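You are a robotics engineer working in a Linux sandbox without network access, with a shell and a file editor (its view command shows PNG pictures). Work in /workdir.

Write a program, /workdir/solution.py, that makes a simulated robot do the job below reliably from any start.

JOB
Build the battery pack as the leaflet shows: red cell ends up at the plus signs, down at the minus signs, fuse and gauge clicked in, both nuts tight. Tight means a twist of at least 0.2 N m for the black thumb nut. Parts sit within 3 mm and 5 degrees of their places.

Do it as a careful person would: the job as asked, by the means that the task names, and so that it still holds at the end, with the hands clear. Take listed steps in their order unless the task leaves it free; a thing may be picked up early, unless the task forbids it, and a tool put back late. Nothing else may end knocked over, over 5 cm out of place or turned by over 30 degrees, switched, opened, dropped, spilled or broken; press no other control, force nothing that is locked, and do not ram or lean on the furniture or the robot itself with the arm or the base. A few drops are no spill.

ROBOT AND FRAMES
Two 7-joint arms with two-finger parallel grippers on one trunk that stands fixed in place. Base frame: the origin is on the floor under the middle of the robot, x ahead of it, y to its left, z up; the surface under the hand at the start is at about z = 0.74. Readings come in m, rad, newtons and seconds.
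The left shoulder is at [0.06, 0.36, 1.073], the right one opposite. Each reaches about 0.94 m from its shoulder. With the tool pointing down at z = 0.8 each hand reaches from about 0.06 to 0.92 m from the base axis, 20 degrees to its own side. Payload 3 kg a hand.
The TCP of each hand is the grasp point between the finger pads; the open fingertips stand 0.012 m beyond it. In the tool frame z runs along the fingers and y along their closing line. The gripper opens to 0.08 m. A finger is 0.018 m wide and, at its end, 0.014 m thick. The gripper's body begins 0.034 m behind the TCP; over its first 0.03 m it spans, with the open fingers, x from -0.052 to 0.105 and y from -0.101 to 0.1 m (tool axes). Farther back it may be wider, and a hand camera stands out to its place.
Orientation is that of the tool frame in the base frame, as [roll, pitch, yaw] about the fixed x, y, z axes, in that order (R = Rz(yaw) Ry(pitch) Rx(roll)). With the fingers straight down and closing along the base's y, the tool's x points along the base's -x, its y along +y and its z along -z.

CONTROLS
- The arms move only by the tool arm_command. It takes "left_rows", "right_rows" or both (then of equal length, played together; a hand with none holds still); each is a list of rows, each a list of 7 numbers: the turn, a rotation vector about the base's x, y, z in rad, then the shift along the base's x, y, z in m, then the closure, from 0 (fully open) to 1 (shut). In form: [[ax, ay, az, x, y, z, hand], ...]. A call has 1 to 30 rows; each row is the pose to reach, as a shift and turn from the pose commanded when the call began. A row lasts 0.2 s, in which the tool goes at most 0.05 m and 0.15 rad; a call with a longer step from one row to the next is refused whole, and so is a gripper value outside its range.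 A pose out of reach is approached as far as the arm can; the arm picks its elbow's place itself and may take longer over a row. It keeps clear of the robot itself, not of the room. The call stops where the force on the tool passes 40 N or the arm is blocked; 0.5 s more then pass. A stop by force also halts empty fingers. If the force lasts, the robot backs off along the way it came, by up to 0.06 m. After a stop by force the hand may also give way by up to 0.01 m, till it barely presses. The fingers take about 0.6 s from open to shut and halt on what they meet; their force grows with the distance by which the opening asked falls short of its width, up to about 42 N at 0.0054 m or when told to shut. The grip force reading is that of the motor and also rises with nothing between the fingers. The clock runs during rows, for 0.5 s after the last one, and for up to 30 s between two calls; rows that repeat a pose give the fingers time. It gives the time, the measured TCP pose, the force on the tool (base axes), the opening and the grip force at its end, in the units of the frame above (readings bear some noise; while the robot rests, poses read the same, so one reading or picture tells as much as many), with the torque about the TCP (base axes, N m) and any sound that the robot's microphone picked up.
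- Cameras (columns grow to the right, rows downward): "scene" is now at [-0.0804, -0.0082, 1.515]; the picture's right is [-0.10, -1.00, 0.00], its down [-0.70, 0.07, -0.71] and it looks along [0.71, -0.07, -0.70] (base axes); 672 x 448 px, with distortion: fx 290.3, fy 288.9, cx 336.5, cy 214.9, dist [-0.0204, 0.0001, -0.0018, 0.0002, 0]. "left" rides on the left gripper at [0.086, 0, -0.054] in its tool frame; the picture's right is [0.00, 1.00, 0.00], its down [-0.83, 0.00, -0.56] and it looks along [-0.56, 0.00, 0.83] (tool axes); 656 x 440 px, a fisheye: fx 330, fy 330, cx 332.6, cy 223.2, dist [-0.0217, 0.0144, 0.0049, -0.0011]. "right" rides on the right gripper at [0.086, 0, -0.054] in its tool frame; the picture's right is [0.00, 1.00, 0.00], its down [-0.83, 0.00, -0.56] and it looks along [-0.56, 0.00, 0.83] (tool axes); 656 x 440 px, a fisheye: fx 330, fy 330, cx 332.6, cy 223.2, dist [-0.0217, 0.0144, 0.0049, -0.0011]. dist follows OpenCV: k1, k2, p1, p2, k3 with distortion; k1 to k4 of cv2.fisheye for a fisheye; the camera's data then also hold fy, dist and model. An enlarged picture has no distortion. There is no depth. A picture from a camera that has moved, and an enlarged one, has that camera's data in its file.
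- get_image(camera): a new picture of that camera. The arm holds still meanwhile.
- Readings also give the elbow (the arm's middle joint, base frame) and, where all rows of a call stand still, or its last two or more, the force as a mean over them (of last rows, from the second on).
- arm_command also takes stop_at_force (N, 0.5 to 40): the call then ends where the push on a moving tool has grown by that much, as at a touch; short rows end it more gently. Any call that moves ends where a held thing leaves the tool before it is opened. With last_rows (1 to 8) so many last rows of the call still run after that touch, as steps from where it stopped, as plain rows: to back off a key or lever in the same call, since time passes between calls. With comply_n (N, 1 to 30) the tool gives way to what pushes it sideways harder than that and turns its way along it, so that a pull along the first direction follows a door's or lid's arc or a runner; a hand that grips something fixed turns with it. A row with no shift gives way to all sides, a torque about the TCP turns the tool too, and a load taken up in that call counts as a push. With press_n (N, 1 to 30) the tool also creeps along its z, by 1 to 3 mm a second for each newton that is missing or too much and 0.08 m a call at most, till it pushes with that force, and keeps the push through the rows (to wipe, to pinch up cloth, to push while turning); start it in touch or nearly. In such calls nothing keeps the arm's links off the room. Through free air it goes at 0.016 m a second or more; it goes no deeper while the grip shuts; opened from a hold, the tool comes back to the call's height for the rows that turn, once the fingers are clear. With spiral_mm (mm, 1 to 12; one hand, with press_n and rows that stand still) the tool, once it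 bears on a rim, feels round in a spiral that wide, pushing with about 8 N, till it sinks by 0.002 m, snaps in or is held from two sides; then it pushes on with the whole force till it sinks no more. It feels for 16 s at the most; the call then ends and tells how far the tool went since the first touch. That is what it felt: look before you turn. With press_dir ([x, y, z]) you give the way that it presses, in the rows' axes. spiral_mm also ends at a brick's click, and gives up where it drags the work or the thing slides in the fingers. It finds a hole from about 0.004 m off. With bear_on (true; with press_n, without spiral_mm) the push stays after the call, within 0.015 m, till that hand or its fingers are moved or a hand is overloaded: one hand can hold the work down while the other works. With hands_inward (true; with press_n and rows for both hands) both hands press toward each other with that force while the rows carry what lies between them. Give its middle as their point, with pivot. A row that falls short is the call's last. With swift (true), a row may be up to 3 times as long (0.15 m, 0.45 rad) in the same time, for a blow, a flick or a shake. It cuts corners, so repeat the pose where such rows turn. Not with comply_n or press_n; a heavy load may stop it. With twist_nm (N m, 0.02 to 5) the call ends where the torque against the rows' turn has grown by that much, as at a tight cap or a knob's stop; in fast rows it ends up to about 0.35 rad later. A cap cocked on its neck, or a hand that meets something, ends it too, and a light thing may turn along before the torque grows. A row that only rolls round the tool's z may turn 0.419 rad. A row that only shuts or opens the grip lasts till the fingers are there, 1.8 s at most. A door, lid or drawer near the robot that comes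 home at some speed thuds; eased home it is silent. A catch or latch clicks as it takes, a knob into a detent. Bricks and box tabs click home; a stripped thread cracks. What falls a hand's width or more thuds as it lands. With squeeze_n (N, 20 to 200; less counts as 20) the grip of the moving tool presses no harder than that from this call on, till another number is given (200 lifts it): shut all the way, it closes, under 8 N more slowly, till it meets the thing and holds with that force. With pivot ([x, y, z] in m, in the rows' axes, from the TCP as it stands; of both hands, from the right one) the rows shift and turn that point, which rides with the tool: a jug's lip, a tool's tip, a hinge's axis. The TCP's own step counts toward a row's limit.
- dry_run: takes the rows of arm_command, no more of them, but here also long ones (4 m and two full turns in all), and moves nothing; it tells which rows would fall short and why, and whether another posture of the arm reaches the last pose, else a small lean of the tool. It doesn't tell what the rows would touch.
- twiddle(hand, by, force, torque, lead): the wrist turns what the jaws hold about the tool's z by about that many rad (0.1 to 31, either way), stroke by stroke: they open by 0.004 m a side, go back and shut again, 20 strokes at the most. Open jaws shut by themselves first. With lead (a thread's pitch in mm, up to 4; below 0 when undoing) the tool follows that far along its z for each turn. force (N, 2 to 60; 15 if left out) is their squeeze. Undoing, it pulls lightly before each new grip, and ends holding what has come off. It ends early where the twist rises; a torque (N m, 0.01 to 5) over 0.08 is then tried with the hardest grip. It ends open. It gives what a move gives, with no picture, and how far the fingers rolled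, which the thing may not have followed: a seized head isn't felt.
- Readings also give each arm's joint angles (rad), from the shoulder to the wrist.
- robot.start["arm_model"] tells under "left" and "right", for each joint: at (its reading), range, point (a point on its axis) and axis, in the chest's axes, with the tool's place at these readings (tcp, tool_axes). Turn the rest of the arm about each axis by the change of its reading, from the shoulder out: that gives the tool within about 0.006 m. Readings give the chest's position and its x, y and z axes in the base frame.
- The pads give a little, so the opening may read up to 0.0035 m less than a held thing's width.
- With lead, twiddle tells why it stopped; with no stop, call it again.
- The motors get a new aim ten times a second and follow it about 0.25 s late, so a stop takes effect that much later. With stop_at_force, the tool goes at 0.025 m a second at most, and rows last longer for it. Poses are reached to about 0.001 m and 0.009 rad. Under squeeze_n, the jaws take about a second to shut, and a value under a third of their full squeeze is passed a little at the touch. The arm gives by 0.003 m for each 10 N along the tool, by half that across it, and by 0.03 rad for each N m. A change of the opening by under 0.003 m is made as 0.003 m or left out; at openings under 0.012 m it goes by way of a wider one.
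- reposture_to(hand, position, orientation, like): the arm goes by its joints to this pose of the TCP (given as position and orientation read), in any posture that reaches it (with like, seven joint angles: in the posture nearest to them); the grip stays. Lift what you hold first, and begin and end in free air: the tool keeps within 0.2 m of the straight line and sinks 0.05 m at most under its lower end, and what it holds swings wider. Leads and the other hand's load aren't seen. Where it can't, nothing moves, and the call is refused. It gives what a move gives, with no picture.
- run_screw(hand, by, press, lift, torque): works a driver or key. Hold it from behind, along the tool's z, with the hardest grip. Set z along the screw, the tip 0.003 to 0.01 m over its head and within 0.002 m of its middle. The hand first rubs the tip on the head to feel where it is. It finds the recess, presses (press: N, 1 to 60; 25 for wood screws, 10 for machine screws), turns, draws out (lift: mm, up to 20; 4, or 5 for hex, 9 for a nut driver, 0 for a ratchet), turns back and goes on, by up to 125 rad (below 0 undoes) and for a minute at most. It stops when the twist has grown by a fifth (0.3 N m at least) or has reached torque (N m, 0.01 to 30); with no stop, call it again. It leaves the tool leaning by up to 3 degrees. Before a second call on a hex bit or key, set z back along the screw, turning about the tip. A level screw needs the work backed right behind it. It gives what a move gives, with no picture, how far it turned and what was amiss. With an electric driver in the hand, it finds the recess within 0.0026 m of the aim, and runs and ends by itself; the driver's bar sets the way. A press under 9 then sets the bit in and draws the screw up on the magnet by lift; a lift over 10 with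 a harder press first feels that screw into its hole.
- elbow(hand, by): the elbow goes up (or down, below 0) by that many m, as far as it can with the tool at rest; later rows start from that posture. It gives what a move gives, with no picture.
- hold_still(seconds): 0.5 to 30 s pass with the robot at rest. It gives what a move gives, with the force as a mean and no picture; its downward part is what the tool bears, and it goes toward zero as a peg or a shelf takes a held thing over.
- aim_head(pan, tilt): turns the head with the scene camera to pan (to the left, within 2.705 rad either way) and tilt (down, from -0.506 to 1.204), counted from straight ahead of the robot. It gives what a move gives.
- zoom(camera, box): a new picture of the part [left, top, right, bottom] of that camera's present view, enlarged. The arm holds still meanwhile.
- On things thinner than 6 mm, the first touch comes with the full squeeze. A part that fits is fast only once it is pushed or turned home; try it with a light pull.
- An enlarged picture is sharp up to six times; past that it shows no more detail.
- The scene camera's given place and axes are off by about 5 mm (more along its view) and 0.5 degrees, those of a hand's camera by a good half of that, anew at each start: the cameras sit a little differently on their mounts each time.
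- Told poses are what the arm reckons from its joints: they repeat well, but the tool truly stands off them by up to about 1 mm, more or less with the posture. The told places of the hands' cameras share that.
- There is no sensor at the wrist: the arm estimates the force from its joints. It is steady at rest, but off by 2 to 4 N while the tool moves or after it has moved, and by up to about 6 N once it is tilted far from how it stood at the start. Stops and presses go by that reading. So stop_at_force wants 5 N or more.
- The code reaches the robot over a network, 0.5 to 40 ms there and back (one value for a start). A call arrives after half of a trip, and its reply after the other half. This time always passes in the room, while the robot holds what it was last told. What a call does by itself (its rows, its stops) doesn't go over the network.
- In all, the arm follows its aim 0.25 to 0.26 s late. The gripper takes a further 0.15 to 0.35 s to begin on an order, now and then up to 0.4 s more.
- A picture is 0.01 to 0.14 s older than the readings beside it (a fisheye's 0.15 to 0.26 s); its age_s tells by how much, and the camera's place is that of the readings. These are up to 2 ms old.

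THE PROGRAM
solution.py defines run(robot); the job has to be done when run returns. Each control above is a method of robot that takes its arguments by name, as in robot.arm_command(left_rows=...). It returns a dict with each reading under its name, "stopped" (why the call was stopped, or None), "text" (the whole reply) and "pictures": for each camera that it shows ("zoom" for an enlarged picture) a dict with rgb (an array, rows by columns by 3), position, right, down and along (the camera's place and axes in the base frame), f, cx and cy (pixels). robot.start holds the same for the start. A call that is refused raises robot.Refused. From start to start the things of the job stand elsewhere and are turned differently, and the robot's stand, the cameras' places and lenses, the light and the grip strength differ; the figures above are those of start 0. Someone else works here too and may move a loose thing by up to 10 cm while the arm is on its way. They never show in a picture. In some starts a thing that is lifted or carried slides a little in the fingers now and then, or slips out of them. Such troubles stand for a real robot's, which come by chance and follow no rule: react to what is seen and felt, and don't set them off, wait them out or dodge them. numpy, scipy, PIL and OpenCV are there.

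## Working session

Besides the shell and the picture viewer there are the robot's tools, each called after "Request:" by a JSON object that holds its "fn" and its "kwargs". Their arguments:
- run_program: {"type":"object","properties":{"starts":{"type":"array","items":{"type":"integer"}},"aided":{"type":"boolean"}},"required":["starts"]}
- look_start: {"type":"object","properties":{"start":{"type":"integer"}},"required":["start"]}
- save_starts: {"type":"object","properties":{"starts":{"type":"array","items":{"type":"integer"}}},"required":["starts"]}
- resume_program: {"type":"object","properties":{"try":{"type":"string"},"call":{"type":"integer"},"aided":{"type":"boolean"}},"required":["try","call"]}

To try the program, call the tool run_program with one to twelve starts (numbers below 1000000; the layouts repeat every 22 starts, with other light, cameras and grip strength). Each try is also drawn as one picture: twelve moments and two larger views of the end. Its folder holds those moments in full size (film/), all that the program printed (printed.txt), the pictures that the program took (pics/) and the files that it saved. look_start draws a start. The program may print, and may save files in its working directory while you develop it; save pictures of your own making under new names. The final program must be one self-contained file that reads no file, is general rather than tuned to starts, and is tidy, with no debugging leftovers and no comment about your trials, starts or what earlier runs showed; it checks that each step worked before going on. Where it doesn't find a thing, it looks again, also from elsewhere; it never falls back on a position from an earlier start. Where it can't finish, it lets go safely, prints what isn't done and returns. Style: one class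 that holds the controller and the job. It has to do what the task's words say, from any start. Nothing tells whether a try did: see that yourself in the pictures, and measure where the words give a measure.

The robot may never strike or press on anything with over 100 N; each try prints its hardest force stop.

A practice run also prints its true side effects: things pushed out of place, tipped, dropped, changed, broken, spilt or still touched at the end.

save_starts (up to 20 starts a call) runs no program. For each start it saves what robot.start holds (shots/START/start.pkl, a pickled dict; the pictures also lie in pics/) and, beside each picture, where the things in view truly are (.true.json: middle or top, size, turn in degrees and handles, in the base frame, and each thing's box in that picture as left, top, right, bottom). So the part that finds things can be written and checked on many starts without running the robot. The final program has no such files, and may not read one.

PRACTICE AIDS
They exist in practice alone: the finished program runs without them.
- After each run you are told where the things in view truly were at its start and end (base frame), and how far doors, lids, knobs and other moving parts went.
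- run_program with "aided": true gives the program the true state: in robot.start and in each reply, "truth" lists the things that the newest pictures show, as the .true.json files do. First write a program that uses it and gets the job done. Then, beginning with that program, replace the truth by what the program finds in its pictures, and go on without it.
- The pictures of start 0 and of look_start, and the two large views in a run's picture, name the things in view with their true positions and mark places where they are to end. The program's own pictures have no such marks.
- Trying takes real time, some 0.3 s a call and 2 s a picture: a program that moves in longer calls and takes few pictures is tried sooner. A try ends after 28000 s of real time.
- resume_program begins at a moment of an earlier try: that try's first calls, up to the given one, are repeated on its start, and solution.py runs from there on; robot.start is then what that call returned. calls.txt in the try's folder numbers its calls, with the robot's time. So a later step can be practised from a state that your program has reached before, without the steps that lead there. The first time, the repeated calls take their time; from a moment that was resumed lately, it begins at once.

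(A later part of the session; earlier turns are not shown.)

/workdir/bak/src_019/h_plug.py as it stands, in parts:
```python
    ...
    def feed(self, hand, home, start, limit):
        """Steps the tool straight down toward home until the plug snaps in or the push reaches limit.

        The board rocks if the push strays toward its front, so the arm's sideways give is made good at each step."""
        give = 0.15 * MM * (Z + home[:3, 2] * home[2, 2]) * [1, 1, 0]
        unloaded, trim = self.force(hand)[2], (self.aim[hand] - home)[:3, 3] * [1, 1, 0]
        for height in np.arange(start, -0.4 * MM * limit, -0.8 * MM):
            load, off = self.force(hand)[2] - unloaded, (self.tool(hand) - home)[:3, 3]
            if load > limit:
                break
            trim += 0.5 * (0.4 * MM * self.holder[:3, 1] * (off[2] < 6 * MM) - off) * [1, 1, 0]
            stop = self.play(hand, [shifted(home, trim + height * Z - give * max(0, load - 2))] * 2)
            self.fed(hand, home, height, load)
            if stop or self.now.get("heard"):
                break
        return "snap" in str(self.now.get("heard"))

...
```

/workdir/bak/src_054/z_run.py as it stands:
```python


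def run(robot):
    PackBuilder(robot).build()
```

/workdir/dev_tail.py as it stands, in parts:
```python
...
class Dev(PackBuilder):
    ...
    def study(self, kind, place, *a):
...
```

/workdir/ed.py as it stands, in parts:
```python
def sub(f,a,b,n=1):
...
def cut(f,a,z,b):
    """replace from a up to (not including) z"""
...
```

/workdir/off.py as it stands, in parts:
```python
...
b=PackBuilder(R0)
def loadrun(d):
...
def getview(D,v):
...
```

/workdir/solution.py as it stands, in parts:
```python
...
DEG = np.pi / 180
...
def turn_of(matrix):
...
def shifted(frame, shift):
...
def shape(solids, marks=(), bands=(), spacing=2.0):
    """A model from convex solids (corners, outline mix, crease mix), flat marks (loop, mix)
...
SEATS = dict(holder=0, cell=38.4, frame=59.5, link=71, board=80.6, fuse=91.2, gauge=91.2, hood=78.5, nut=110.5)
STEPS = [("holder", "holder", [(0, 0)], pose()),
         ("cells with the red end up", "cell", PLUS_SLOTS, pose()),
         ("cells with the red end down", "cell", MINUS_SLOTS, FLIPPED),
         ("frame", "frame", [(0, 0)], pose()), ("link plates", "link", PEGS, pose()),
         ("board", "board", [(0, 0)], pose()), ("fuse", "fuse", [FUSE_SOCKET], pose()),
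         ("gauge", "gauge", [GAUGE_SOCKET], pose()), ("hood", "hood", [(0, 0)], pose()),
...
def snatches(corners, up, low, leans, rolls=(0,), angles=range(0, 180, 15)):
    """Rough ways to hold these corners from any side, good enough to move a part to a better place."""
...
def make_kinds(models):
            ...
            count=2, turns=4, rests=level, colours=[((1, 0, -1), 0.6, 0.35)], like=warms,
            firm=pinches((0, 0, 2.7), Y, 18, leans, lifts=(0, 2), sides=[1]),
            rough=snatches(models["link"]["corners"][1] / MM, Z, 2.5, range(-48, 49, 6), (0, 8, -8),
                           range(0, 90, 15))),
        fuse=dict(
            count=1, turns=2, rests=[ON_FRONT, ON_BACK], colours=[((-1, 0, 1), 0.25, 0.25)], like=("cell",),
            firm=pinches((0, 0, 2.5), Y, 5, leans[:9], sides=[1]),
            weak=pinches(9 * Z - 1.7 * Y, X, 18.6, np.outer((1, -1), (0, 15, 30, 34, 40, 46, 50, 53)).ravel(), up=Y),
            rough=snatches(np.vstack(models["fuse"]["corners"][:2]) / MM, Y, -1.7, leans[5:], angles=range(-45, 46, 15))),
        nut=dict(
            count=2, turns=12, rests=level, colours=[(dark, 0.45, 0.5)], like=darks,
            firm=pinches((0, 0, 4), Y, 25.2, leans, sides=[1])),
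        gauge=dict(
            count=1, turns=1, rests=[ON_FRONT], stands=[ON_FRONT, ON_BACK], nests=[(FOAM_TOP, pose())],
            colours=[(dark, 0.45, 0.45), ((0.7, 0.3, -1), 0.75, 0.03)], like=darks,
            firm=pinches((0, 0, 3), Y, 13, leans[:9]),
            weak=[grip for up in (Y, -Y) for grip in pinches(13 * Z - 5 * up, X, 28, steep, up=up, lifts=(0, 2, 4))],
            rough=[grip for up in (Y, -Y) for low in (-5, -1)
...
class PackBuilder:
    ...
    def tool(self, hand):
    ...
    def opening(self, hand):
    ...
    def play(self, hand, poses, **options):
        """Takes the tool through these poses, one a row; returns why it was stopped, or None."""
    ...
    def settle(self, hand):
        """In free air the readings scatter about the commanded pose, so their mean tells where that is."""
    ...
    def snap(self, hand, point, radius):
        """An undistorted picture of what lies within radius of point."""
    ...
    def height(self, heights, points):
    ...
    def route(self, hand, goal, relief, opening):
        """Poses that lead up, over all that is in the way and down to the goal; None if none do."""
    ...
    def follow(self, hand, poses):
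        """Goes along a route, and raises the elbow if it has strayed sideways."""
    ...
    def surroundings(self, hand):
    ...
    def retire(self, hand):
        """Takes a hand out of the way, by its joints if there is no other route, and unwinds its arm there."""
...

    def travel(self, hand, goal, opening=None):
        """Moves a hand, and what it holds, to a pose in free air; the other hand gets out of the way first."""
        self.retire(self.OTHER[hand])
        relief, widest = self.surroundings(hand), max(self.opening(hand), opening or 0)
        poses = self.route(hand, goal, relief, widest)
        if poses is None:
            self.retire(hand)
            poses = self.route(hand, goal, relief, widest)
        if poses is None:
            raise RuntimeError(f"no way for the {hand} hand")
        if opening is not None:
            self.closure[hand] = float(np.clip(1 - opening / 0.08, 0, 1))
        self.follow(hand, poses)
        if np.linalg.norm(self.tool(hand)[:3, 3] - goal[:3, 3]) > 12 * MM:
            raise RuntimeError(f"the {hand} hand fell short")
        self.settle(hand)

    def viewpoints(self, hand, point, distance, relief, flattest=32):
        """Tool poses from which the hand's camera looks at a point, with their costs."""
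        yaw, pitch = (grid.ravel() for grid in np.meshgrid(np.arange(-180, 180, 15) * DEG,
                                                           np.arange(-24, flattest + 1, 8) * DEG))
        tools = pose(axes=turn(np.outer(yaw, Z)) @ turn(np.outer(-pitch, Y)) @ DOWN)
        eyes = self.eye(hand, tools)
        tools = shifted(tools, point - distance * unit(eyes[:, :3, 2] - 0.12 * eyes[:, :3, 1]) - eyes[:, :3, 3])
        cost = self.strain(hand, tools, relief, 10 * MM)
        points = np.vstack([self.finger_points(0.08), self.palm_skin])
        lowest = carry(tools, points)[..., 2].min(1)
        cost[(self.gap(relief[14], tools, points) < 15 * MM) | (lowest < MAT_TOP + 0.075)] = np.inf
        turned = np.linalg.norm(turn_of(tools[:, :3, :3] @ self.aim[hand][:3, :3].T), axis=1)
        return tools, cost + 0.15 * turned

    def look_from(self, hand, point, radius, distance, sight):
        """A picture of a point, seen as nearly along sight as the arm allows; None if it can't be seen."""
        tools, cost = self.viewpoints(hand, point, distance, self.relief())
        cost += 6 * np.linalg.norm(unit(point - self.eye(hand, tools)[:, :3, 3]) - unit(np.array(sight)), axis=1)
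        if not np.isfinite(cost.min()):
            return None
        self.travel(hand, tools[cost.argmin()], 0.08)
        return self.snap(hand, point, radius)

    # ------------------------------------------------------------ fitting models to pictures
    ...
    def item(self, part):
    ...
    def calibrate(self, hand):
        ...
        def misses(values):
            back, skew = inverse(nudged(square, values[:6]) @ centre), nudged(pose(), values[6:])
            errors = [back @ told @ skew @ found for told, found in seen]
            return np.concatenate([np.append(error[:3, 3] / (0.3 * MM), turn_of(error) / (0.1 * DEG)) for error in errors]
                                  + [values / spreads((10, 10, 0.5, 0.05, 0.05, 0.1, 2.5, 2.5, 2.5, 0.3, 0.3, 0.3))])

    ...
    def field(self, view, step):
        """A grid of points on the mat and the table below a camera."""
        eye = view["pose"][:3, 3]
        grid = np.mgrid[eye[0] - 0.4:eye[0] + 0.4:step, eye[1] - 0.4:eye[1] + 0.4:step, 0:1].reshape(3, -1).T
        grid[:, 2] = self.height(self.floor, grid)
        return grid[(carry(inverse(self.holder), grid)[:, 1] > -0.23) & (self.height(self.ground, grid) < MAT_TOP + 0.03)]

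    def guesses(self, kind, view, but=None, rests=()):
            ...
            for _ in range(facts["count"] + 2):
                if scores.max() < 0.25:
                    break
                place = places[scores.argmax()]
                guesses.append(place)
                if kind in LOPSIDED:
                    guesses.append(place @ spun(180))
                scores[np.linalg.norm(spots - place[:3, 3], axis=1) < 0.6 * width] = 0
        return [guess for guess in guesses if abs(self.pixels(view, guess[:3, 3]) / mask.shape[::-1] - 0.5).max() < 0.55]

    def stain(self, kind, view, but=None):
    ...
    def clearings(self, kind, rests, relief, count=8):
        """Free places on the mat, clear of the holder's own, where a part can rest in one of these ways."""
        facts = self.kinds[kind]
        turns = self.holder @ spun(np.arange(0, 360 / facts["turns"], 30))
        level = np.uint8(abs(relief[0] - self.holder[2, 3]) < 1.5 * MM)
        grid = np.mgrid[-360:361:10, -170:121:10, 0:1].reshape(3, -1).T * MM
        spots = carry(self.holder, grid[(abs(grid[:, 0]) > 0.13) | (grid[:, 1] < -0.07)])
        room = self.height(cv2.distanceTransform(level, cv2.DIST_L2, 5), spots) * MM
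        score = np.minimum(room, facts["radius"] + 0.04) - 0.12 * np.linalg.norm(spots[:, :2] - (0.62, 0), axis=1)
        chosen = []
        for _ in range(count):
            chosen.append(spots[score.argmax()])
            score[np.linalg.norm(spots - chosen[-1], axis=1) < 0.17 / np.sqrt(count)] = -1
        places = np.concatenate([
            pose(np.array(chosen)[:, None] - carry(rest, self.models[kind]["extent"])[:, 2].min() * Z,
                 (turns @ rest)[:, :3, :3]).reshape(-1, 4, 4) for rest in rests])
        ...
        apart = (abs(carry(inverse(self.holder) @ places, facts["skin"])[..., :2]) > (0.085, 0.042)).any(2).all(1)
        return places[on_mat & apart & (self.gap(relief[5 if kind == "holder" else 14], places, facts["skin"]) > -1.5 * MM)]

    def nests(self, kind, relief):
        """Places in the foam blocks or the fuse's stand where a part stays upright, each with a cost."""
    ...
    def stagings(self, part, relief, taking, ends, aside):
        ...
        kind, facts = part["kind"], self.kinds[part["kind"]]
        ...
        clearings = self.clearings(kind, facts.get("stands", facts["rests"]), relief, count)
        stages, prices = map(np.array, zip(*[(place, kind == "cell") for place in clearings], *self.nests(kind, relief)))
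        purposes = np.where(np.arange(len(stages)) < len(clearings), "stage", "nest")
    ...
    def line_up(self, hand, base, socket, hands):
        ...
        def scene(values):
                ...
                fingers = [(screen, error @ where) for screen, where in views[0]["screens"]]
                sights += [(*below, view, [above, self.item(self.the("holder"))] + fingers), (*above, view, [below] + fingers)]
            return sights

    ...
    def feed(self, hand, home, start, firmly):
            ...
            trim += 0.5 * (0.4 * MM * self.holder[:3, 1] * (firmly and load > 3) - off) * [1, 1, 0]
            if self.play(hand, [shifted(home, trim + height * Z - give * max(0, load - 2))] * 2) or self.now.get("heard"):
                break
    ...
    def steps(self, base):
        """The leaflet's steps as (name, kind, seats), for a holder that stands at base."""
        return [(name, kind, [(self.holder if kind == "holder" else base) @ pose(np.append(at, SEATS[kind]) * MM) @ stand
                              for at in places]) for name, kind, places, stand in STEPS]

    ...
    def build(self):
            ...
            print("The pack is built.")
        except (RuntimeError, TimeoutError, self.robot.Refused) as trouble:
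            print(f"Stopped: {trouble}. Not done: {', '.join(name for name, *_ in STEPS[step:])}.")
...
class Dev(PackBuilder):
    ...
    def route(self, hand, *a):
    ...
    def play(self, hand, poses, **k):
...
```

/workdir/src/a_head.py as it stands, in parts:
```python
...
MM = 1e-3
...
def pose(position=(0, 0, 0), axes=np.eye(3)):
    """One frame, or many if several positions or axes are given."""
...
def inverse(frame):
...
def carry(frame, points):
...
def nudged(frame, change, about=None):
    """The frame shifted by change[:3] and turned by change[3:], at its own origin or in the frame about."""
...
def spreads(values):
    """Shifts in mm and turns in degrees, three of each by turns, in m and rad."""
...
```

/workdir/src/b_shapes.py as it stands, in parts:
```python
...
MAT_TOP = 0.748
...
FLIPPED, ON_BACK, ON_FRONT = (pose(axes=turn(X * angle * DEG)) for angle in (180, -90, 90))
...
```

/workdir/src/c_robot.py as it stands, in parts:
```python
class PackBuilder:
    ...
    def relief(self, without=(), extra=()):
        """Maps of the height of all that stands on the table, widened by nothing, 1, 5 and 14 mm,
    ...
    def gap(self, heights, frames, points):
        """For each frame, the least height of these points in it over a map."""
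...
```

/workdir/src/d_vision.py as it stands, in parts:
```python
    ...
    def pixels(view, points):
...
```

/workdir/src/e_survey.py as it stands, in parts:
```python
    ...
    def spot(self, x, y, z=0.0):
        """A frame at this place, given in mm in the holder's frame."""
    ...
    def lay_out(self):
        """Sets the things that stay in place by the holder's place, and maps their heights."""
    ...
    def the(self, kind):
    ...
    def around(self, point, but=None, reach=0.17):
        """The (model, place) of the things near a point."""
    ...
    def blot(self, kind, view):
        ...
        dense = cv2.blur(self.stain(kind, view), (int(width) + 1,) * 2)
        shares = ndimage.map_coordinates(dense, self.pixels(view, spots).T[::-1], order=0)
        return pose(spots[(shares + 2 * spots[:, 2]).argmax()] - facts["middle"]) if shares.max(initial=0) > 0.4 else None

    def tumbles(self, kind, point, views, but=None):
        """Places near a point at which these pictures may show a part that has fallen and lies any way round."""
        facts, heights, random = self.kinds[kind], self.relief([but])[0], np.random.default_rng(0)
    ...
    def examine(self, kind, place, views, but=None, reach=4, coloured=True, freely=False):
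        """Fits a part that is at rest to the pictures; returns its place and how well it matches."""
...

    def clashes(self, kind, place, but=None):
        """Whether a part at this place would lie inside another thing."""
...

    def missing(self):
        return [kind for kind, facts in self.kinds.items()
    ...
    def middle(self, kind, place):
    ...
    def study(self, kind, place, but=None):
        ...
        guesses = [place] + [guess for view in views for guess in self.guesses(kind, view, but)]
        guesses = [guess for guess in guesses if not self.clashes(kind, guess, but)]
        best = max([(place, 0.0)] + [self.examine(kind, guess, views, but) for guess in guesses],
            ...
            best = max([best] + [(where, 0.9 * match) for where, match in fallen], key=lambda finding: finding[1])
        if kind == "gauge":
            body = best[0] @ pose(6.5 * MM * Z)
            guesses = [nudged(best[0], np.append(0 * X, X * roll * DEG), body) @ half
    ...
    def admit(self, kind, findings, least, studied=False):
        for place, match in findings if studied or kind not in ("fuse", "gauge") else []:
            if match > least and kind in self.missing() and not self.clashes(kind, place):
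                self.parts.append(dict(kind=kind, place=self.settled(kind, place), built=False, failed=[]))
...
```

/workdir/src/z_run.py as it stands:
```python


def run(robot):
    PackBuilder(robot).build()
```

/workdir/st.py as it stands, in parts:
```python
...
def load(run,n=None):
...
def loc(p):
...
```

View /workdir/v/a.png

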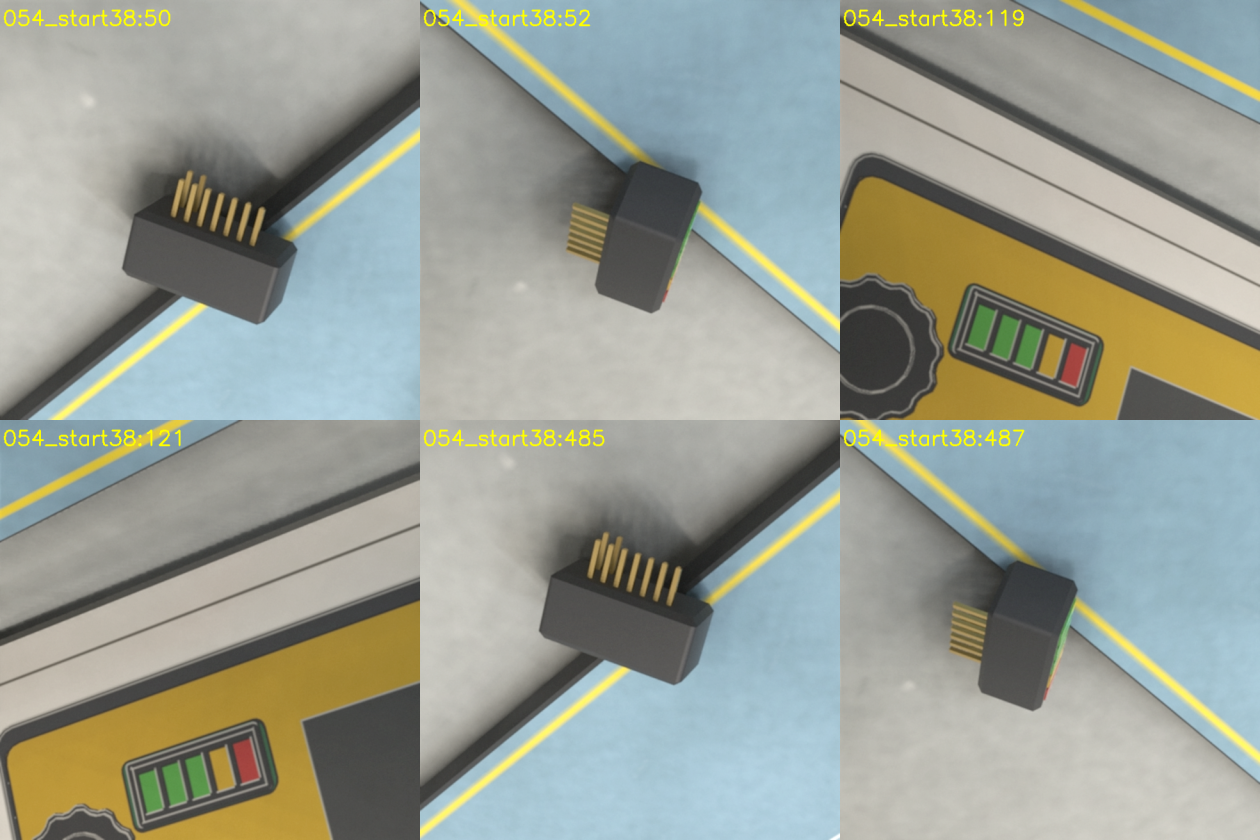

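```bash
cd /workdir && grep -n "reply" runs/054_start38/log.txt | grep -v "torque grew" | cut -c1-200; python lv.py 054_start38 290 345 "" 420 | grep -v "fit\|elbow"
```

```text
305:[380 720s]   reply: None {'heard': 'snap'}
594:[537 1050s]   reply: None {'heard': 'snap'}
[290] locate v 290 0.86 [-0. -0.3 80.8] t0.1 y-0.4 off 0.33 
[290] ended [-0. -0.3 80.8] t0.1 y-0.4 built 
[290] STATE 290 
[290] HOP fuse right stage rough cost 15.02 lean 22 22 from [174.7 -7.7 2.6] t90.0 y-106.7 
[295] lower short -0.00 xy [0.6 0.2] F [-1.6 -1.1 -0.1] 
[296] lower STOP short 2.40 xy [0.2 0.6] F [-1.6 -0.6 1.6] 
[298] jaws 0.00 -> 22.70 
[302] grip fuse v 302 best 0.71 n 15 moved [-4.8 1.2 2.] [1.8 -2. 5.8] 
[304] lower STOP short 3.10 xy [0.2 0.6] F [-3. 0.3 1.] 
[305] jaws 29.50 -> 29.70 
[307] locate v 307 0.85 [-202.2 10.4 2.6] t89.6 y-122.5 off 2.21 
[307] ended [-202.2 10.4 2.6] t90.0 y-122.5 
[307] STATE 307 
[307] HOP fuse left nest cost 6.85 lean 50 34 from [-202.2 10.4 2.6] t90.0 y-122.5 
[314] lower short -0.08 xy [0.3 0.4] F [-0.7 2.5 -1.3] 
[315] lower STOP short 2.12 xy [0.8 0.2] F [-1. 2.8 -0.4] 
[317] jaws 0.00 -> 18.20 
[321] grip fuse v 321 best 0.91 n 1 moved [0. -0. 0.] [-0.1 -0.3 -0.2] 
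[322] line_up 0.96 tip [-0. 0.2 6.6] [0.3 0.2 1.8] values [-1. 0.1 -0.3 -0. -0.1 0. 0.1 0. -0. 0.1 0.6 1.5 0. 0. 0. 0. 0. 0.] 
[327] line_up 0.90 tip [-0.2 1.5 3.9] [0.6 -0.4 -1.3] values [0.3 -0.1 -0.3 -0.1 -0.6 0. -0.6 -0.3 -0.2 0.1 -0.4 -1.3 -0.2 -0.9 0.5 -0.1 0.1 0.] 
[330] line_up 0.91 tip [0.2 0.3 -0.5] [-0.3 -0.2 -0.3] values [0.1 -0.2 0.2 0.1 0.4 -0. 0.2 -0.1 0.4 0.1 0.1 0. -0.6 -0.1 0.2 -0.1 0.1 0.] 
[340] fed 6.6:-1(-0.2,0.4|1,1) 5.4:-1(0.0,-0.6|1,2) 4.6:-1(0.0,0.4|1,2) 3.8:-1(-0.2,-0.0|1,1) 3.0:-1(-0.4,0.1|2,1) 2.6:1(0.3,0.2|0,1) 1.2:-1(0.2,-0.6|1,2) 1.3:1(0.2,-0.1|-0,-0) 0.4:-0(0.2,0.1|1,1) 
[340] feed -> True 
[341] jaws 26.60 -> 27.20 
[344] locate v 344 0.98 [165. -36. 8.6] t0.3 y0.1 off 0.83 
[344] ended [165. -36. 8.6] t0.3 y0.1 
[344] STATE 344 
[344] HOP fuse right goal cost 0.00 lean 0 0 from [165. -36. 8.6] t0.3 y0.1 
```

```bash
cd /workdir && grep -n "strokes" runs/054_start38/log.txt | cut -c1-700; grep -n "reply" runs/054_start38/log.txt | grep  "torque grew" | cut -c1-200; grep -n "fed" runs/054_start38/log.txt | cut -c1-900; grep -c "" runs/054_start38/printed.txt;  grep -v "arm_command$\|zoom$\|elbow$" runs/054_start38/calls.txt | head
```

```text
628:[675 1334s]   strokes 0.19(5,3) 0.17(7,3) 0.30(7,3) 0.31(8,1) 0.26(9,1) 0.34(6,3) 0.18(5,1) 0.36(6,-1) 0.35(6,2) 0.33(6,3) 0.16(7,2) 0.24(6,1) 0.25(9,3) 0.17(7,4) 0.22(7,3) 0.11(7,0) 0.14(7,3) 0.34(5,-2)!32 0.16(4,0) 0.22(6,3) 0.25(7,-3) 0.23(6,2) 0.09(6,0) 0.33(7,-1) 0.21(6,0)!58 0.24(3,-1)!1 0.16(3,1)!4 0.01(4,-1)!4
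644:[793 1583s]   strokes 0.37(6,2) 0.19(4,-1) 0.13(6,1) 0.31(6,1) 0.16(4,2) 0.20(5,0) 0.14(7,2) 0.23(5,1) 0.19(2,0) 0.26(6,1) 0.32(5,1) 0.26(5,-1) 0.20(1,-0) 0.21(3,-1) 0.36(5,-0) 0.26(5,3) 0.16(7,3) 0.31(3,-1) 0.25(3,-0) 0.21(2,0) 0.27(2,-1) 0.18(2,1) 0.28(4,2) 0.16(2,0) -0.08(4,0)!34 0.26(2,0)!7 0.08(2,-0)!6
623:[635 1259s]   reply: the torque grew by the amount asked {}
624:[663 1320s]   reply: the torque grew by the amount asked {}
625:[667 1326s]   reply: the torque grew by the amount asked {}
626:[671 1330s]   reply: the torque grew by the amount asked {}
627:[675 1334s]   reply: the torque grew by the amount asked {}
641:[785 1574s]   reply: the torque grew by the amount asked {}
642:[789 1579s]   reply: the torque grew by the amount asked {}
643:[793 1583s]   reply: the torque grew by the amount asked {}
284:[340 669s]   fed 6.6:-1(-0.2,0.4|1,1) 5.4:-1(0.0,-0.6|1,2) 4.6:-1(0.0,0.4|1,2) 3.8:-1(-0.2,-0.0|1,1) 3.0:-1(-0.4,0.1|2,1) 2.6:1(0.3,0.2|0,1) 1.2:-1(0.2,-0.6|1,2) 1.3:1(0.2,-0.1|-0,-0) 0.4:-0(0.2,0.1|1,1)
306:[380 720s]   fed 9.2:-0(-0.1,0.1|2,-3) 8.2:-2(0.2,0.2|1,-3) 7.5:-2(0.2,0.2|1,-3) 6.7:1(0.0,-0.6|1,-2) 6.4:3(-0.1,0.2|1,-2) 6.2:4(-0.1,-0.0|1,-3) 5.6:4(-0.3,-0.2|2,-4) 5.8:4(-0.3,0.4|1,-5) 5.4:5(-0.4,0.2|1,-5) 4.9:8(-0.4,0.5|-0,-7) 4.4:9(-0.5,-0.0|0,-6) 4.2:10(-0.4,0.3|0,-7) 3.2:11(-0.2,0.6|1,-8) 3.0:12(-0.3,0.5|1,-7) -0.3:11(-0.2,1.1|1,-5)
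595:[537 1050s]   fed 9.1:-0(0.1,-0.2|0,-2) 8.0:-1(0.2,-0.2|-0,-1) 8.0:-1(0.2,-0.2|-0,-1) 7.6:-0(0.0,-0.4|-0,-2) 7.1:-0(-0.1,-0.1|-0,-4) 6.4:2(-0.2,-0.2|-0,-3) 6.1:3(-0.3,0.0|0,-6) 6.1:3(-0.3,0.0|0,-6) 5.6:5(-0.5,0.0|2,-6) 5.4:6(-0.5,0.1|0,-6) 5.0:8(-0.5,0.0|1,-7) 4.1:10(-0.4,0.1|0,-8) 3.7:11(-0.5,0.0|1,-8) 3.1:14(-0.6,0.2|1,-12) 0.0:10(-0.2,0.2|-0,-8)
4
```

```bash
cd /workdir && export OMP_NUM_THREADS=1; cat ed.py; cat > g1.py <<'E'
exec(open('st.py').read())
run='054_start38';load(run,0);D=loadrun(run)
g=b.the('gauge');print(loc(g['place']));print('leaflet',loc(b.leaflet[1]))
print('gap',[round(float(b.gap(b.relief([g])[k],g['place'],b.kinds['gauge']['skin']))*1e3,1) for k in (0,1,5)], carry(inverse(b.leaflet[1]),b.middle('gauge',g['place']))*1e3)
b.parts=[p for p in b.parts if p is not g]
V=[getview(D,n) for n in (50,52)]
for f in D['fits']:
    pass
for start in ((392,-124,0),(385,-120,5),(400,-130,0)):
    it=iter(V);b.look=lambda *a:next(it)
    t=time.time();p,m=b.study('gauge',b.spot(*start)@ON_FRONT);print(loc(p),m,time.time()-t)
E
python g1.py
```

```text
def sub(f,a,b,n=1):
    f=f if '/' in f or '.' in f else __import__('glob').glob(f'/workdir/src/{f}_*.py')[0]
    s=open(f).read(); assert a in s,(f,a); open(f,'w').write(s.replace(a,b,n))
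def cut(f,a,z,b):
    """replace from a up to (not including) z"""
    f=f if '/' in f or '.' in f else __import__('glob').glob(f'/workdir/src/{f}_*.py')[0]
    s=open(f).read(); i=s.index(a); j=s.index(z,i+1) if z else len(s); open(f,'w').write(s[:i]+b+s[j:])
[ 45.  162.9  31.9] tilt 39.7 yaw -3.7
leaflet [-80.6 172.5  -3.5] tilt 1.0 yaw -3.8
gap [4.4, 2.5, -5.2] [126.43   0.85  31.2 ]
[ 392.3 -124.1    0. ] tilt 84.5 yaw -151.0 0.37272203190241715 10.175229549407959
[ 392.3 -124.1    0. ] tilt 84.5 yaw -151.0 0.37272203190241715 9.897897005081177
[ 392.8 -124.4    3.5] tilt 74.6 yaw -142.8 0.7861637217138896 10.12330150604248
```

```bash
cd /workdir && export OMP_NUM_THREADS=1; cat > e1.py <<'E'
from ed import *
cut('e','    def clashes(','    def missing(','''    def plausible(self, kind, place, but=None):
        """Whether a part could lie at this place: borne by something, unlike those printed on the leaflet,
        and not inside another thing."""
        points = carry(place, np.vstack([self.kinds[kind]["skin"], self.kinds[kind]["middle"]]))
        gaps = [self.gap(self.floor, pose(), points)]
        for model, where in self.around(place[:3, 3], but):
            local = carry(inverse(where), points)
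            gaps.append(min((local @ planes[:, :3].T + planes[:, 3]).max(1).min() for planes in model["planes"]))
            if gaps[-1] < -3 * MM and model is not self.models["foam"]:
                return False
        return min(gaps) < 8 * MM and all(np.linalg.norm((part["place"] - place)[:3, 3]) > 0.015
                                          for part in self.parts if part["kind"] == kind and part is not but)

''')
sub('e','if not self.clashes(kind, guess, but)]','if self.plausible(kind, guess, but)]')
sub('e','and not self.clashes(kind, place) \\','and self.plausible(kind, place) \\')
sub('e','and not self.clashes(kind, place):','and self.plausible(kind, place):')
sub('e','''        if kind == "gauge":
            body''','''        for change in np.random.default_rng(0).normal(0, spreads((2, 2, 2, 8, 8, 8)), (20, 6)):
            if 0.2 < best[1] < 0.65:
                guess = nudged(best[0], change, pose(self.middle(kind, best[0])))
                best = max(best, self.examine(kind, guess, views, but), key=lambda finding: finding[1])
        if kind == "gauge":
            body''')
cut('e','''        shares = ndimage.map_coordinates(dense, self.pixels(view, spots).T[::-1], order=0)
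        return pose(''','    def tumbles','''        shares = ndimage.map_coordinates(dense, self.pixels(view, spots).T[::-1], order=0)
        scores = (shares + 2 * spots[:, 2]) * (shares > 0.4) * (spots[:, 2] < MAT_TOP + 0.15)
        return pose(spots[scores.argmax()] - facts["middle"]) if scores.any() else None

''')
E
python e1.py; grep -n clashes src/* dev_tail.py; cat >> g1.py <<'E'
print(b.plausible('gauge',g['place']), [b.plausible(p['kind'],p['place'],p) for p in b.parts])
V=[getview(D,n) for n in (119,121)];it=iter(V);b.look=lambda *a:next(it)
p,m=b.study('gauge',g['place']);print(loc(p),m,b.plausible('gauge',p))
E
python g1.py
```

```text
[ 45.  162.9  31.9] tilt 39.7 yaw -3.7
leaflet [-80.6 172.5  -3.5] tilt 1.0 yaw -3.8
gap [4.4, 2.5, -5.2] [126.43   0.85  31.2 ]
[ 392.8 -124.4    3.5] tilt 74.6 yaw -142.8 0.7859107754031996 10.342222929000854
[ 392.8 -124.4    3.5] tilt 74.6 yaw -142.8 0.7859107754031996 10.13700246810913
[ 392.8 -124.4    3.5] tilt 74.6 yaw -142.8 0.7861637217138896 9.46695065498352
False [True, True, True, True, True, True, True, True, True, True, True, True, True, True, True, True, True]
[ 46.8 167.5  25.6] tilt 52.4 yaw -5.2 0.4273369595860309 False
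```

```bash
cd /workdir && export OMP_NUM_THREADS=1; cat > g2.py <<'E'
exec(open('st.py').read())
import re
n=0;seen=set()
for f in sorted(glob.glob('runs/04[6-9]_*/state*.pkl')+glob.glob('runs/05*/state*.pkl')):
    S=pickle.load(open(f,'rb'))
    if S['holder'] is None: continue
    run=f.split('/')[1]
    b.__dict__.update(S)
    if run not in seen: b.lay_out();seen.add(run)
    for p in b.parts:
        key=(run,p['kind'],p['place'].round(4).tobytes())
        if key in seen or p['built']: continue
        seen.add(key);n+=1
        if not b.plausible(p['kind'],p['place'],p): print(f,p['kind'],loc(p['place']))
print(n)
E
timeout 560 python g2.py
```

```text
runs/046_start76/state618.pkl hood [144.2 -56.5   4.2] tilt 9.4 yaw 89.0
runs/054_start38/state121.pkl gauge [ 45.  162.9  31.9] tilt 39.7 yaw -3.7
runs/054_start38/state394.pkl gauge [ 46.9 159.2  31.8] tilt 43.2 yaw -3.3
805
```

```bash
cd /workdir && python lv.py 054_start37 360 580 "HOP|ended|FORGET|now|STOP|reply|PRINT|study|grip|jaws|locate" 170; echo; python lv.py 054_start34 215 300 "HOP|ended|FORGET|now|STOP|reply|PRINT|study|grip|jaws|locate|fit" 150 | head -40; echo;  python lv.py 054_start41 330 400 "HOP|ended|FORGET|now|STOP|reply|PRINT|study|grip|jaws|locate" 150
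```

```text
[364] reply: None {'heard': 'snap'} 
[365] jaws 13.00 -> 13.20 
[368] locate v 368 0.94 [-34.4 -9.5 90.7] t0.2 y0.0 off 0.84 
[368] ended [-34.4 -9.5 90.7] t0.2 y0.0 built 
[368] HOP gauge right nest cost 4.86 lean 50 40 from [363.5 -127.9 6.4] t90.0 y98.9 
[375] jaws 0.00 -> 27.20 
[376] reply: the held thing left the tool {} 
PRINT the gauge slipped out of the fingers 
[378] jaws 30.00 -> 30.00 
[380] locate v 380 0.09 [291.7 -130.1 91.4] t85.3 y118.9 off 0.69 
[380] FORGET gauge [291.5 -129.5 91.5] t86.1 y118.0 
[388] study gauge [403.4 -97. -1.2] t88.8 y88.3 0.71 
[388] now gauge [403.4 -97. -1.4] t90.0 y88.3  
[388] ended [291.5 -129.5 91.5] t86.1 y118.0 
[388] HOP gauge right stage cost 7.60 lean 0 0 from [403.4 -97. -1.4] t90.0 y88.3 
[394] jaws 0.00 -> 27.20 
[396] grip gauge v 396 best 0.95 n 1 moved [0.3 -0. -0.9] [0. -1.3 0.2] 
[398] lower STOP short 4.52 xy [0.3 0.2] F [-1.2 0.3 1.1] 
[399] jaws 36.00 -> 36.00 
[401] locate v 401 0.89 [109.8 -100.1 6.9] t89.7 y60.1 off 0.52 
[401] ended [109.9 -100.1 6.4] t90.0 y60.1 
[401] HOP gauge left nest cost 4.59 lean 40 50 from [109.9 -100.1 6.4] t90.0 y60.1 
[410] jaws 0.00 -> 27.20 
[414] grip gauge v 414 best 0.76 n 2 moved [1.6 0. 0.6] [0. -4.9 -0.1] 
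[417] jaws 36.00 -> 36.00 
[419] locate v 419 0.69 [-334.8 -63.3 21.9] t2.0 y60.7 off 0.26 
[419] ended [-334.8 -63.3 21.9] t2.0 y60.7 
[419] HOP gauge left goal cost 0.00 lean 2 0 from [-334.8 -63.3 21.9] t2.0 y60.7 
[425] jaws 0.00 -> 12.00 
[426] reply: the held thing left the tool {'heard': 'thud'} 
PRINT the gauge slipped out of the fingers 
[428] jaws 30.00 -> 30.00 
[430] locate v 430 0.13 [-36.9 -21.3 124.5] t0.8 y5.0 off 1.39 
[434] locate v 432 434 0.08 [-36.3 -18.6 123.2] t6.4 y10.9 off 2.57 
[434] FORGET gauge [-35.6 -21. 124.6] t0.2 y10.8 
[440] study gauge [-76.1 -57. 12.8] t2.0 y17.7 0.44 
[446] study gauge [-177.9 -124.2 27.] t0.0 y90.0 0.00 
[452] study gauge [-172.6 -65.1 27.] t0.0 y90.0 0.00 
[458] study gauge [-223.8 -63.7 27.] t0.0 y90.0 0.00 
[518] now gauge [-76.3 -57.4 12.9] t0.0 y18.1  
[518] ended [-35.6 -21. 124.6] t0.2 y10.8 
[518] HOP gauge right stage rough cost 17.35 lean 40 36 from [-76.3 -57.4 12.9] t0.0 y18.1 
[528] jaws 0.00 -> 27.20 
[532] grip gauge v 532 best 0.83 n 9 moved [-3.7 -0.6 3.3] [0.6 -10.5 0.4] 
[534] lower STOP short 0.40 xy [0.3 0.6] F [-0.8 -1.5 0.8] 
[535] jaws 36.00 -> 36.00 
[537] locate v 537 0.20 [152.9 -155.6 15.8] t77.3 y30.6 off 0.60 
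[544] locate v 540 544 0.79 [152.3 -154.7 6.4] t89.6 y29.9 off 9.11 
[544] ended [152.3 -154.7 6.4] t90.0 y29.9 
[544] HOP gauge left nest cost 4.79 lean 45 45 from [152.3 -154.7 6.4] t90.0 y29.9 
[555] jaws 0.00 -> 27.20 
[559] grip gauge v 559 best 0.83 n 1 moved [-1.5 -0. 1.6] [-0.1 -5.1 0.] 
[562] jaws 36.00 -> 36.00 
[564] locate v 564 0.75 [-335.3 -62.8 22.1] t1.6 y60.7 off 0.42 
[564] ended [-335.3 -62.8 22.1] t1.6 y60.7 
[564] HOP gauge left goal cost 0.00 lean 2 0 from [-335.3 -62.8 22.1] t1.6 y60.7 
[570] jaws 0.00 -> 12.00 
[572] grip gauge v 572 best 0.63 n 15 moved [0.3 0.3 -1.2] [-1.3 1.3 0.2] 

[216] grip board v 216 best 0.87 n 1 moved [-0. -0.2 -0.1] [0.1 0. -0.1] 
[216] fit holder v 216 0.73 moved [-1.2 0.5 0.1] [0. 0. -0.2] 
[219] jaws 38.00 -> 38.10 
[221] locate v 221 0.92 [-0.1 -0.8 80.8] t0.0 y-0.1 off 0.82 
[221] ended [-0.1 -0.8 80.8] t0.0 y-0.1 built 
[221] HOP fuse right stage rough cost 13.55 lean 22 22 from [162. 33.6 2.7] t90.0 y36.2 
[227] fit fuse v 227 0.74 moved [0.6 0.3 -0.] [0. -0. -0.9] 
[232] jaws 0.00 -> 10.90 
[234] grip fuse v 234 best 0.56 n 35 moved [-5.8 -3.9 0.5] [2.8 1.6 18.7] 
[236] lower STOP short 3.82 xy [0.3 -0.6] F [-0.6 -1.3 1.] 
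[237] jaws 29.50 -> 29.80 
[239] locate v 239 0.05 [-109.6 -139.1 2.7] t88.6 y-89.5 off 1.01 
[248] locate v 244 248 0.15 [-111. -131.5 4.1] t89.9 y-108.5 off 7.89 
[248] FORGET fuse [-110.1 -132.7 4.7] t88.4 y-107.9 
[258] study fuse [-112.8 -136. 2.8] t89.2 y-41.5 0.85 
[258] now fuse [-112.8 -136. 2.7] t89.9 y-41.5  
[258] ended [-110.1 -132.7 4.7] t88.4 y-107.9 
[258] HOP fuse right stage cost 10.17 lean 15 15 from [-112.8 -136. 2.7] t89.9 y-41.5 
[261] fit fuse v 261 0.90 moved [-0.2 0.1 -0.1] [-0. -0. -0.5] 
[264] lower STOP short 1.84 xy [0.3 0.4] F [1.7 -0.5 2.7] 
[266] jaws 0.00 -> 17.60 
[268] grip fuse v 268 best 0.81 n 1 moved [-0.7 -0.7 -0.6] [-2.4 -0.4 -0.5] 
[270] lower STOP short 3.88 xy [-0. -0.3] F [1.9 -0.8 1.6] 
[271] jaws 26.60 -> 26.60 
[273] locate v 273 0.85 [-109.5 -139.9 2.3] t89.5 y-90.1 off 0.61 
[273] ended [-109.5 -139.8 2.7] t90.0 y-90.1 
[273] HOP fuse left nest cost 7.00 lean 50 34 from [-109.5 -139.8 2.7] t90.0 y-90.1 
[278] fit fuse v 278 0.89 moved [0.3 -0.1 -0.] [-0. 0. -0.3] 
[281] lower STOP short 2.37 xy [0.3 0.7] F [-0.1 0. 0.5] 
[283] jaws 0.00 -> 18.20 
[285] grip fuse v 285 best 0.88 n 1 moved [-0.7 -0.3 0.4] [0.3 -3.4 0.2] 
[286] fit fuse v 286 0.76 moved [-0. -0. 0.] [-0. 0. -0.] 
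[291] fit fuse v 290 0.97 moved [0. -0. -0.] [0. -0. -0.] 
[291] fit fuse v 291 0.71 moved [-0. 0. -0.] [0. 0. 0.] 
[294] fit fuse v 293 0.92 moved [0. -0. -0.] [0. -0. -0.] 
[294] fit fuse v 294 0.74 moved [-0. 0. 0.] [0. 0. 0.] 

[337] jaws 0.00 -> 26.90 
[341] grip gauge v 341 best 0.84 n 1 moved [-0.8 0.8 0.6] [-1.3 -1. -1.7] 
[344] jaws 36.00 -> 35.90 
[346] locate v 346 0.34 [-93.3 -124.5 23.] t85.1 y118.9 off 1.71 
[352] locate v 348 352 0.26 [-92. -125.6 16.] t78.7 y120.5 off 6.85 
[352] FORGET gauge [-91.4 -125.5 17.6] t82.9 y119.9 
[358] study gauge [-93. -125.9 7.1] t89.3 y119.4 0.67 
[358] now gauge [-93. -125.9 6.5] t90.0 y119.4  
[358] ended [-91.4 -125.5 17.6] t82.9 y119.9 
[358] HOP gauge right stage cost 8.88 lean 0 0 from [-93. -125.9 6.5] t90.0 y119.4 
[364] jaws 0.00 -> 27.20 
[367] grip gauge v 367 best 0.84 n 1 moved [0.6 0.7 -0.3] [0.3 -0.7 -0.1] 
[369] lower STOP short 4.16 xy [-0.5 -0.2] F [-0.4 0.8 2.] 
[370] jaws 36.00 -> 36.20 
[372] locate v 372 0.80 [-99.8 -130.3 6.6] t89.8 y-60.0 off 0.40 
[372] ended [-99.8 -130.3 6.5] t90.0 y-60.0 
[372] HOP gauge right nest cost 5.66 lean 45 45 from [-99.8 -130.3 6.5] t90.0 y-60.0 
[378] jaws 0.00 -> 27.10 
[382] grip gauge v 382 best 0.87 n 1 moved [0.2 0.7 0.1] [1.6 0.4 1.7] 
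[385] jaws 36.00 -> 36.10 
[387] locate v 387 0.72 [-173. -125.5 22.] t1.7 y-58.2 off 0.43 
[387] ended [-173. -125.5 22.] t1.7 y-58.2 
[387] HOP gauge right goal cost 0.03 lean 7 7 from [-173. -125.5 22.] t1.7 y-58.2 
[393] jaws 0.00 -> 12.30 
[395] grip gauge v 395 best 0.73 n 3 moved [0.7 0.3 -1.] [1.5 -0.5 -0.5] 
```

```bash
cd /workdir && cat build.py && python build.py && awk 'length>120{print FILENAME": "FNR": "length}' solution.py; python - <<'E'
import ast,re
s=open('solution.py').read();t=ast.parse(s)
names=[n.name for n in ast.walk(t) if isinstance(n,ast.FunctionDef)]
for n in t.body:
    if isinstance(n,ast.Assign):
        names+=[x.id for tg in n.targets for x in ast.walk(tg) if isinstance(x,ast.Name)]
for n in names:
    if len(re.findall(r'\b'+n+r'\b',s))<2: print('unused',n)
attrs=set(re.findall(r'self\.(\w+)',s))
for a in attrs:
    if len(re.findall(r'self\.'+a+r'\b',s))<2 and a not in names: print('attr once',a)
print([n.name for n in ast.walk(t) if isinstance(n,ast.FunctionDef) and not ast.get_docstring(n)])
E
python -m pyflakes solution.py 2>&1 | head; python -m pycodestyle --max-line-length=120 solution.py 2>&1 | head -20; sed -n 66,76p src/e_survey.py; grep -n "def tinted" -A10 src/e_survey.py
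```

```text
import sys,glob
s=''.join(open(f).read() for f in sorted(glob.glob('/workdir/src/[a-y]_*.py')))
if len(sys.argv)>1: s+=open('/workdir/dev_tail.py').read()+open('/workdir/'+sys.argv[1]).read()+''.join('\n'+a for a in sys.argv[2:])+'\n'
else: s+=open('/workdir/src/z_run.py').read()
open('/workdir/solution.py','w').write(s)
solution.py: 370: 122
solution.py: 1002: 122
solution.py: 1056: 122
solution.py: 1088: 121
solution.py: 1320: 124
solution.py: 1387: 121
solution.py: 1652: 127
solution.py: 1679: 122
solution.py: 1773: 121
unused __init__
['turn', 'turn_of', 'inverse', 'carry', 'shifted', 'unit', 'circle', 'block', 'rod', 'girth', 'widened', 'swing_and_yaw', 'wrapped', 'make_models', 'run', '__init__', 'call', 'tool', 'opening', 'force', 'shoulder', 'joints', 'rows', 'glide', 'set_jaws', 'told_pose', 'eye', 'view_of', 'height', 'finger_points', 'home', 'surroundings', 'pixels', 'the', 'item', 'find_holder', 'colour_at', 'missing', 'middle', 'admit', 'survey', 'press', 'rise', 'let_go', 'progress', 'vacant', 'sits', 'misses', 'scene', 'offsets', 'room']
python3.13: No module named pyflakes
python3.13: No module named pycodestyle
        place, self.skew[hand] = nudged(square, values[:6]), nudged(pose(), values[6:])
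        if hand == "right":
            self.holder = self.the("holder")["place"] = place
            self.lay_out()
        self.offset[hand] = (self.holder - place)[:3, 3]
        self.aim[hand] = shifted(self.aim[hand], self.offset[hand])

    def find_leaflet(self, views):
        """Finds the card that stands behind the mat, so that the hands can keep off it."""
        model, best = self.models["leaflet"], 0.5
        spots = carry(self.holder, np.mgrid[-150:150:4, 140:260:4, -6:-5].reshape(3, -1).T * MM)
88:    def tinted(self, view, colour):
89-        """The picture's pixels that have a colour (mix, least value, share), judged against the mat's."""
90-        colours = self.colour_at(view, carry(self.holder, np.mgrid[-370:370:6, -180:130:6, 0:1].reshape(3, -1).T * MM))
91-        colours = colours[np.isfinite(colours[:, 0])]
92-        if len(colours) > 1000 or view["hand"] not in self.mat_colour:
93-            self.mat_colour[view["hand"]] = np.median(colours, 0)
94-        return np.float32((view["log"] - self.mat_colour[view["hand"]]) @ np.float32(colour[0]) > colour[1])
95-
96-    def footprint(self, view, items):
97-        """The picture's pixels that these (model, place) cover."""
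98-        mask = np.zeros(view["log"].shape[:2], np.uint8)
```

```bash
cd /workdir && export OMP_NUM_THREADS=1; cat > e2.py <<'E'
from ed import *
# long lines
sub('b','''            rough=snatches(np.vstack(models["fuse"]["corners"][:2]) / MM, Y, -1.7, leans[5:], angles=range(-45, 46, 15))),''',
'''            rough=snatches(np.vstack(models["fuse"]["corners"][:2]) / MM, Y, -1.7, leans[5:],
                           angles=range(-45, 46, 15))),''')
sub('e','''            return np.concatenate([np.append(error[:3, 3] / (0.3 * MM), turn_of(error) / (0.1 * DEG)) for error in errors]
                                  + [values / spreads((10, 10, 0.5, 0.05, 0.05, 0.1, 2.5, 2.5, 2.5, 0.3, 0.3, 0.3))])''',
'''            errors = [np.append(error[:3, 3] / (0.3 * MM), turn_of(error) / (0.1 * DEG)) for error in errors]
            return np.append(errors, values / spreads((10, 10, 0.5, 0.05, 0.05, 0.1, 2.5, 2.5, 2.5, 0.3, 0.3, 0.3)))''')
sub('e','''        return grid[(carry(inverse(self.holder), grid)[:, 1] > -0.23) & (self.height(self.ground, grid) < MAT_TOP + 0.03)]''',
'''        on_table = carry(inverse(self.holder), grid)[:, 1] > -0.23
        return grid[on_table & (self.height(self.ground, grid) < MAT_TOP + 0.03)]''')
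sub('e','''        return [guess for guess in guesses if abs(self.pixels(view, guess[:3, 3]) / mask.shape[::-1] - 0.5).max() < 0.55]''',
'''        return [guess for guess in guesses
                if abs(self.pixels(view, guess[:3, 3]) / mask.shape[::-1] - 0.5).max() < 0.55]''')
sub('f','''        return places[on_mat & apart & (self.gap(relief[5 if kind == "holder" else 14], places, facts["skin"]) > -1.5 * MM)]''',
'''        free = self.gap(relief[5 if kind == "holder" else 14], places, facts["skin"]) > -1.5 * MM
        return places[on_mat & apart & free]''')
sub('f','''        stages, prices = map(np.array, zip(*[(place, kind == "cell") for place in clearings], *self.nests(kind, relief)))''',
'''        priced = [(place, float(kind == "cell")) for place in clearings] + self.nests(kind, relief)
        if not priced:
            return []
        stages, prices = map(np.array, zip(*priced))''')
sub('h','''                sights += [(*below, view, [above, self.item(self.the("holder"))] + fingers), (*above, view, [below] + fingers)]''',
'''                sights += [(*below, view, [above, self.item(self.the("holder"))] + fingers),
                           (*above, view, [below] + fingers)]''')
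sub('h','''            if self.play(hand, [shifted(home, trim + height * Z - give * max(0, load - 2))] * 2) or self.now.get("heard"):''',
'''            stop = self.play(hand, [shifted(home, trim + height * Z - give * max(0, load - 2))] * 2)
            if stop or self.now.get("heard"):''')
sub('i','''        return [(name, kind, [(self.holder if kind == "holder" else base) @ pose(np.append(at, SEATS[kind]) * MM) @ stand
                              for at in places]) for name, kind, places, stand in STEPS]''',
'''        bases = dict.fromkeys(SEATS, base) | dict(holder=self.holder)
        return [(name, kind, [bases[kind] @ pose(np.append(at, SEATS[kind]) * MM) @ stand for at in places])
                for name, kind, places, stand in STEPS]''')
# a view that has no route is one that can't be had
cut('c','    def travel(','    def viewpoints','''    def approach(self, hand, goal, opening=None):
        """Moves a hand, and what it holds, to a pose in free air; the other hand gets out of the way first.

        Returns whether it has got there."""
        self.retire(self.OTHER[hand])
        relief, widest = self.surroundings(hand), max(self.opening(hand), opening or 0)
        poses = self.route(hand, goal, relief, widest)
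        if poses is None:
            self.retire(hand)
            poses = self.route(hand, goal, relief, widest)
        if poses is None:
            return False
        if opening is not None:
            self.closure[hand] = float(np.clip(1 - opening / 0.08, 0, 1))
        self.follow(hand, poses)
        self.settle(hand)
        return np.linalg.norm(self.tool(hand)[:3, 3] - goal[:3, 3]) < 12 * MM

    def travel(self, hand, goal, opening=None):
        """Like approach, for a pose that has to be reached."""
        if not self.approach(hand, goal, opening):
            raise RuntimeError(f"there is no way for the {hand} hand")

''')
sub('c','''        if not np.isfinite(cost.min()):
            return None
        self.travel(hand, tools[cost.argmin()], 0.08)
        return self.snap(hand, point, radius)
''','''        for index in np.argsort(cost)[:3]:
            if np.isfinite(cost[index]) and self.approach(hand, tools[index], 0.08):
                return self.snap(hand, point, radius)
        return None

''')
sub('i','''        except (RuntimeError, TimeoutError, self.robot.Refused) as trouble:''','''        except Exception as trouble:''')
E
python e2.py; python build.py; awk 'length>120{print FILENAME": "FNR": "length}' solution.py; grep -n -B3 -A2 "# -----" solution.py | cut -c1-100; python --version
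```

```text
432-        facts["middle"] = (model["extent"].min(0) + model["extent"].max(0)) / 2
433-        facts["radius"] = np.linalg.norm(model["extent"] - facts["middle"], axis=1).max()
434-
435:    # ------------------------------------------------------------ the robot
436-
437-    def call(self, control, **arguments):
--
527-                    centre=np.array([picture["cx"], picture["cy"]]), screens=fingers + [(self.pa
528-                    log=np.log(picture["rgb"].astype(np.float32) + 12))
529-
530:    # ------------------------------------------------------------ reach and clearance
531-
532-    def posture(self, hand, tools):
--
619-                cost[chunk[self.gap(relief[reach], tools[chunk], points) < least * MM]] += price
620-        return cost
621-
622:    # ------------------------------------------------------------ moving through the room
623-
624-    def chain(self, hand, joints):
--
791-        return None
792-
793-
794:    # ------------------------------------------------------------ fitting models to pictures
795-
796-    @staticmethod
--
946-                places[index[better], :3, :3] = turned[:3, :3]
947-        return scores, places
948-
949:    # ------------------------------------------------------------ finding the kit
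950-
951-    def spot(self, x, y, z=0.0):
--
1282-                    if place is not None:
1283-                        self.admit(kind, [self.study(kind, place)], 0.45, studied=True)
1284-
1285:    # ------------------------------------------------------------ planning hops
1286-
1287-    def handling(self, kind, grips, places, relief, rise=0.05, sweep=0):
--
1428-            hops += self.stagings(part, relief, taking, putting[0] + extra, aside)
1429-        return min((hop for hop in hops if hop["cost"] < np.inf), key=lambda hop: hop["cost"], 
1430-
1431:    # ------------------------------------------------------------ taking and placing
1432-
1433-    def lower(self, hand, goal, step=2.5 * MM, force=7):
--
1605-                tool[:2, 3] = self.tool(hand)[:2, 3]
1606-        raise RuntimeError(f"the {kind} does not go in")
1607-
1608:    # ------------------------------------------------------------ plugging in
1609-
1610-    def distance(self, hand, tools):
--
1718-            self.glide(hand, shifted(home, clear * Z), 2 * MM, rest=2)
1719-        raise RuntimeError(f"the {kind} does not go into the {base['kind']}")
1720-
1721:    # ------------------------------------------------------------ screwing on
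1722-
1723-    @staticmethod
--
1782-        self.set_jaws(hand, opening)
1783-        raise TimeoutError("a nut is stuck on its post")
1784-
1785:    # ------------------------------------------------------------ the job
1786-
1787-    def steps(self, base):
Python 3.13.15
```

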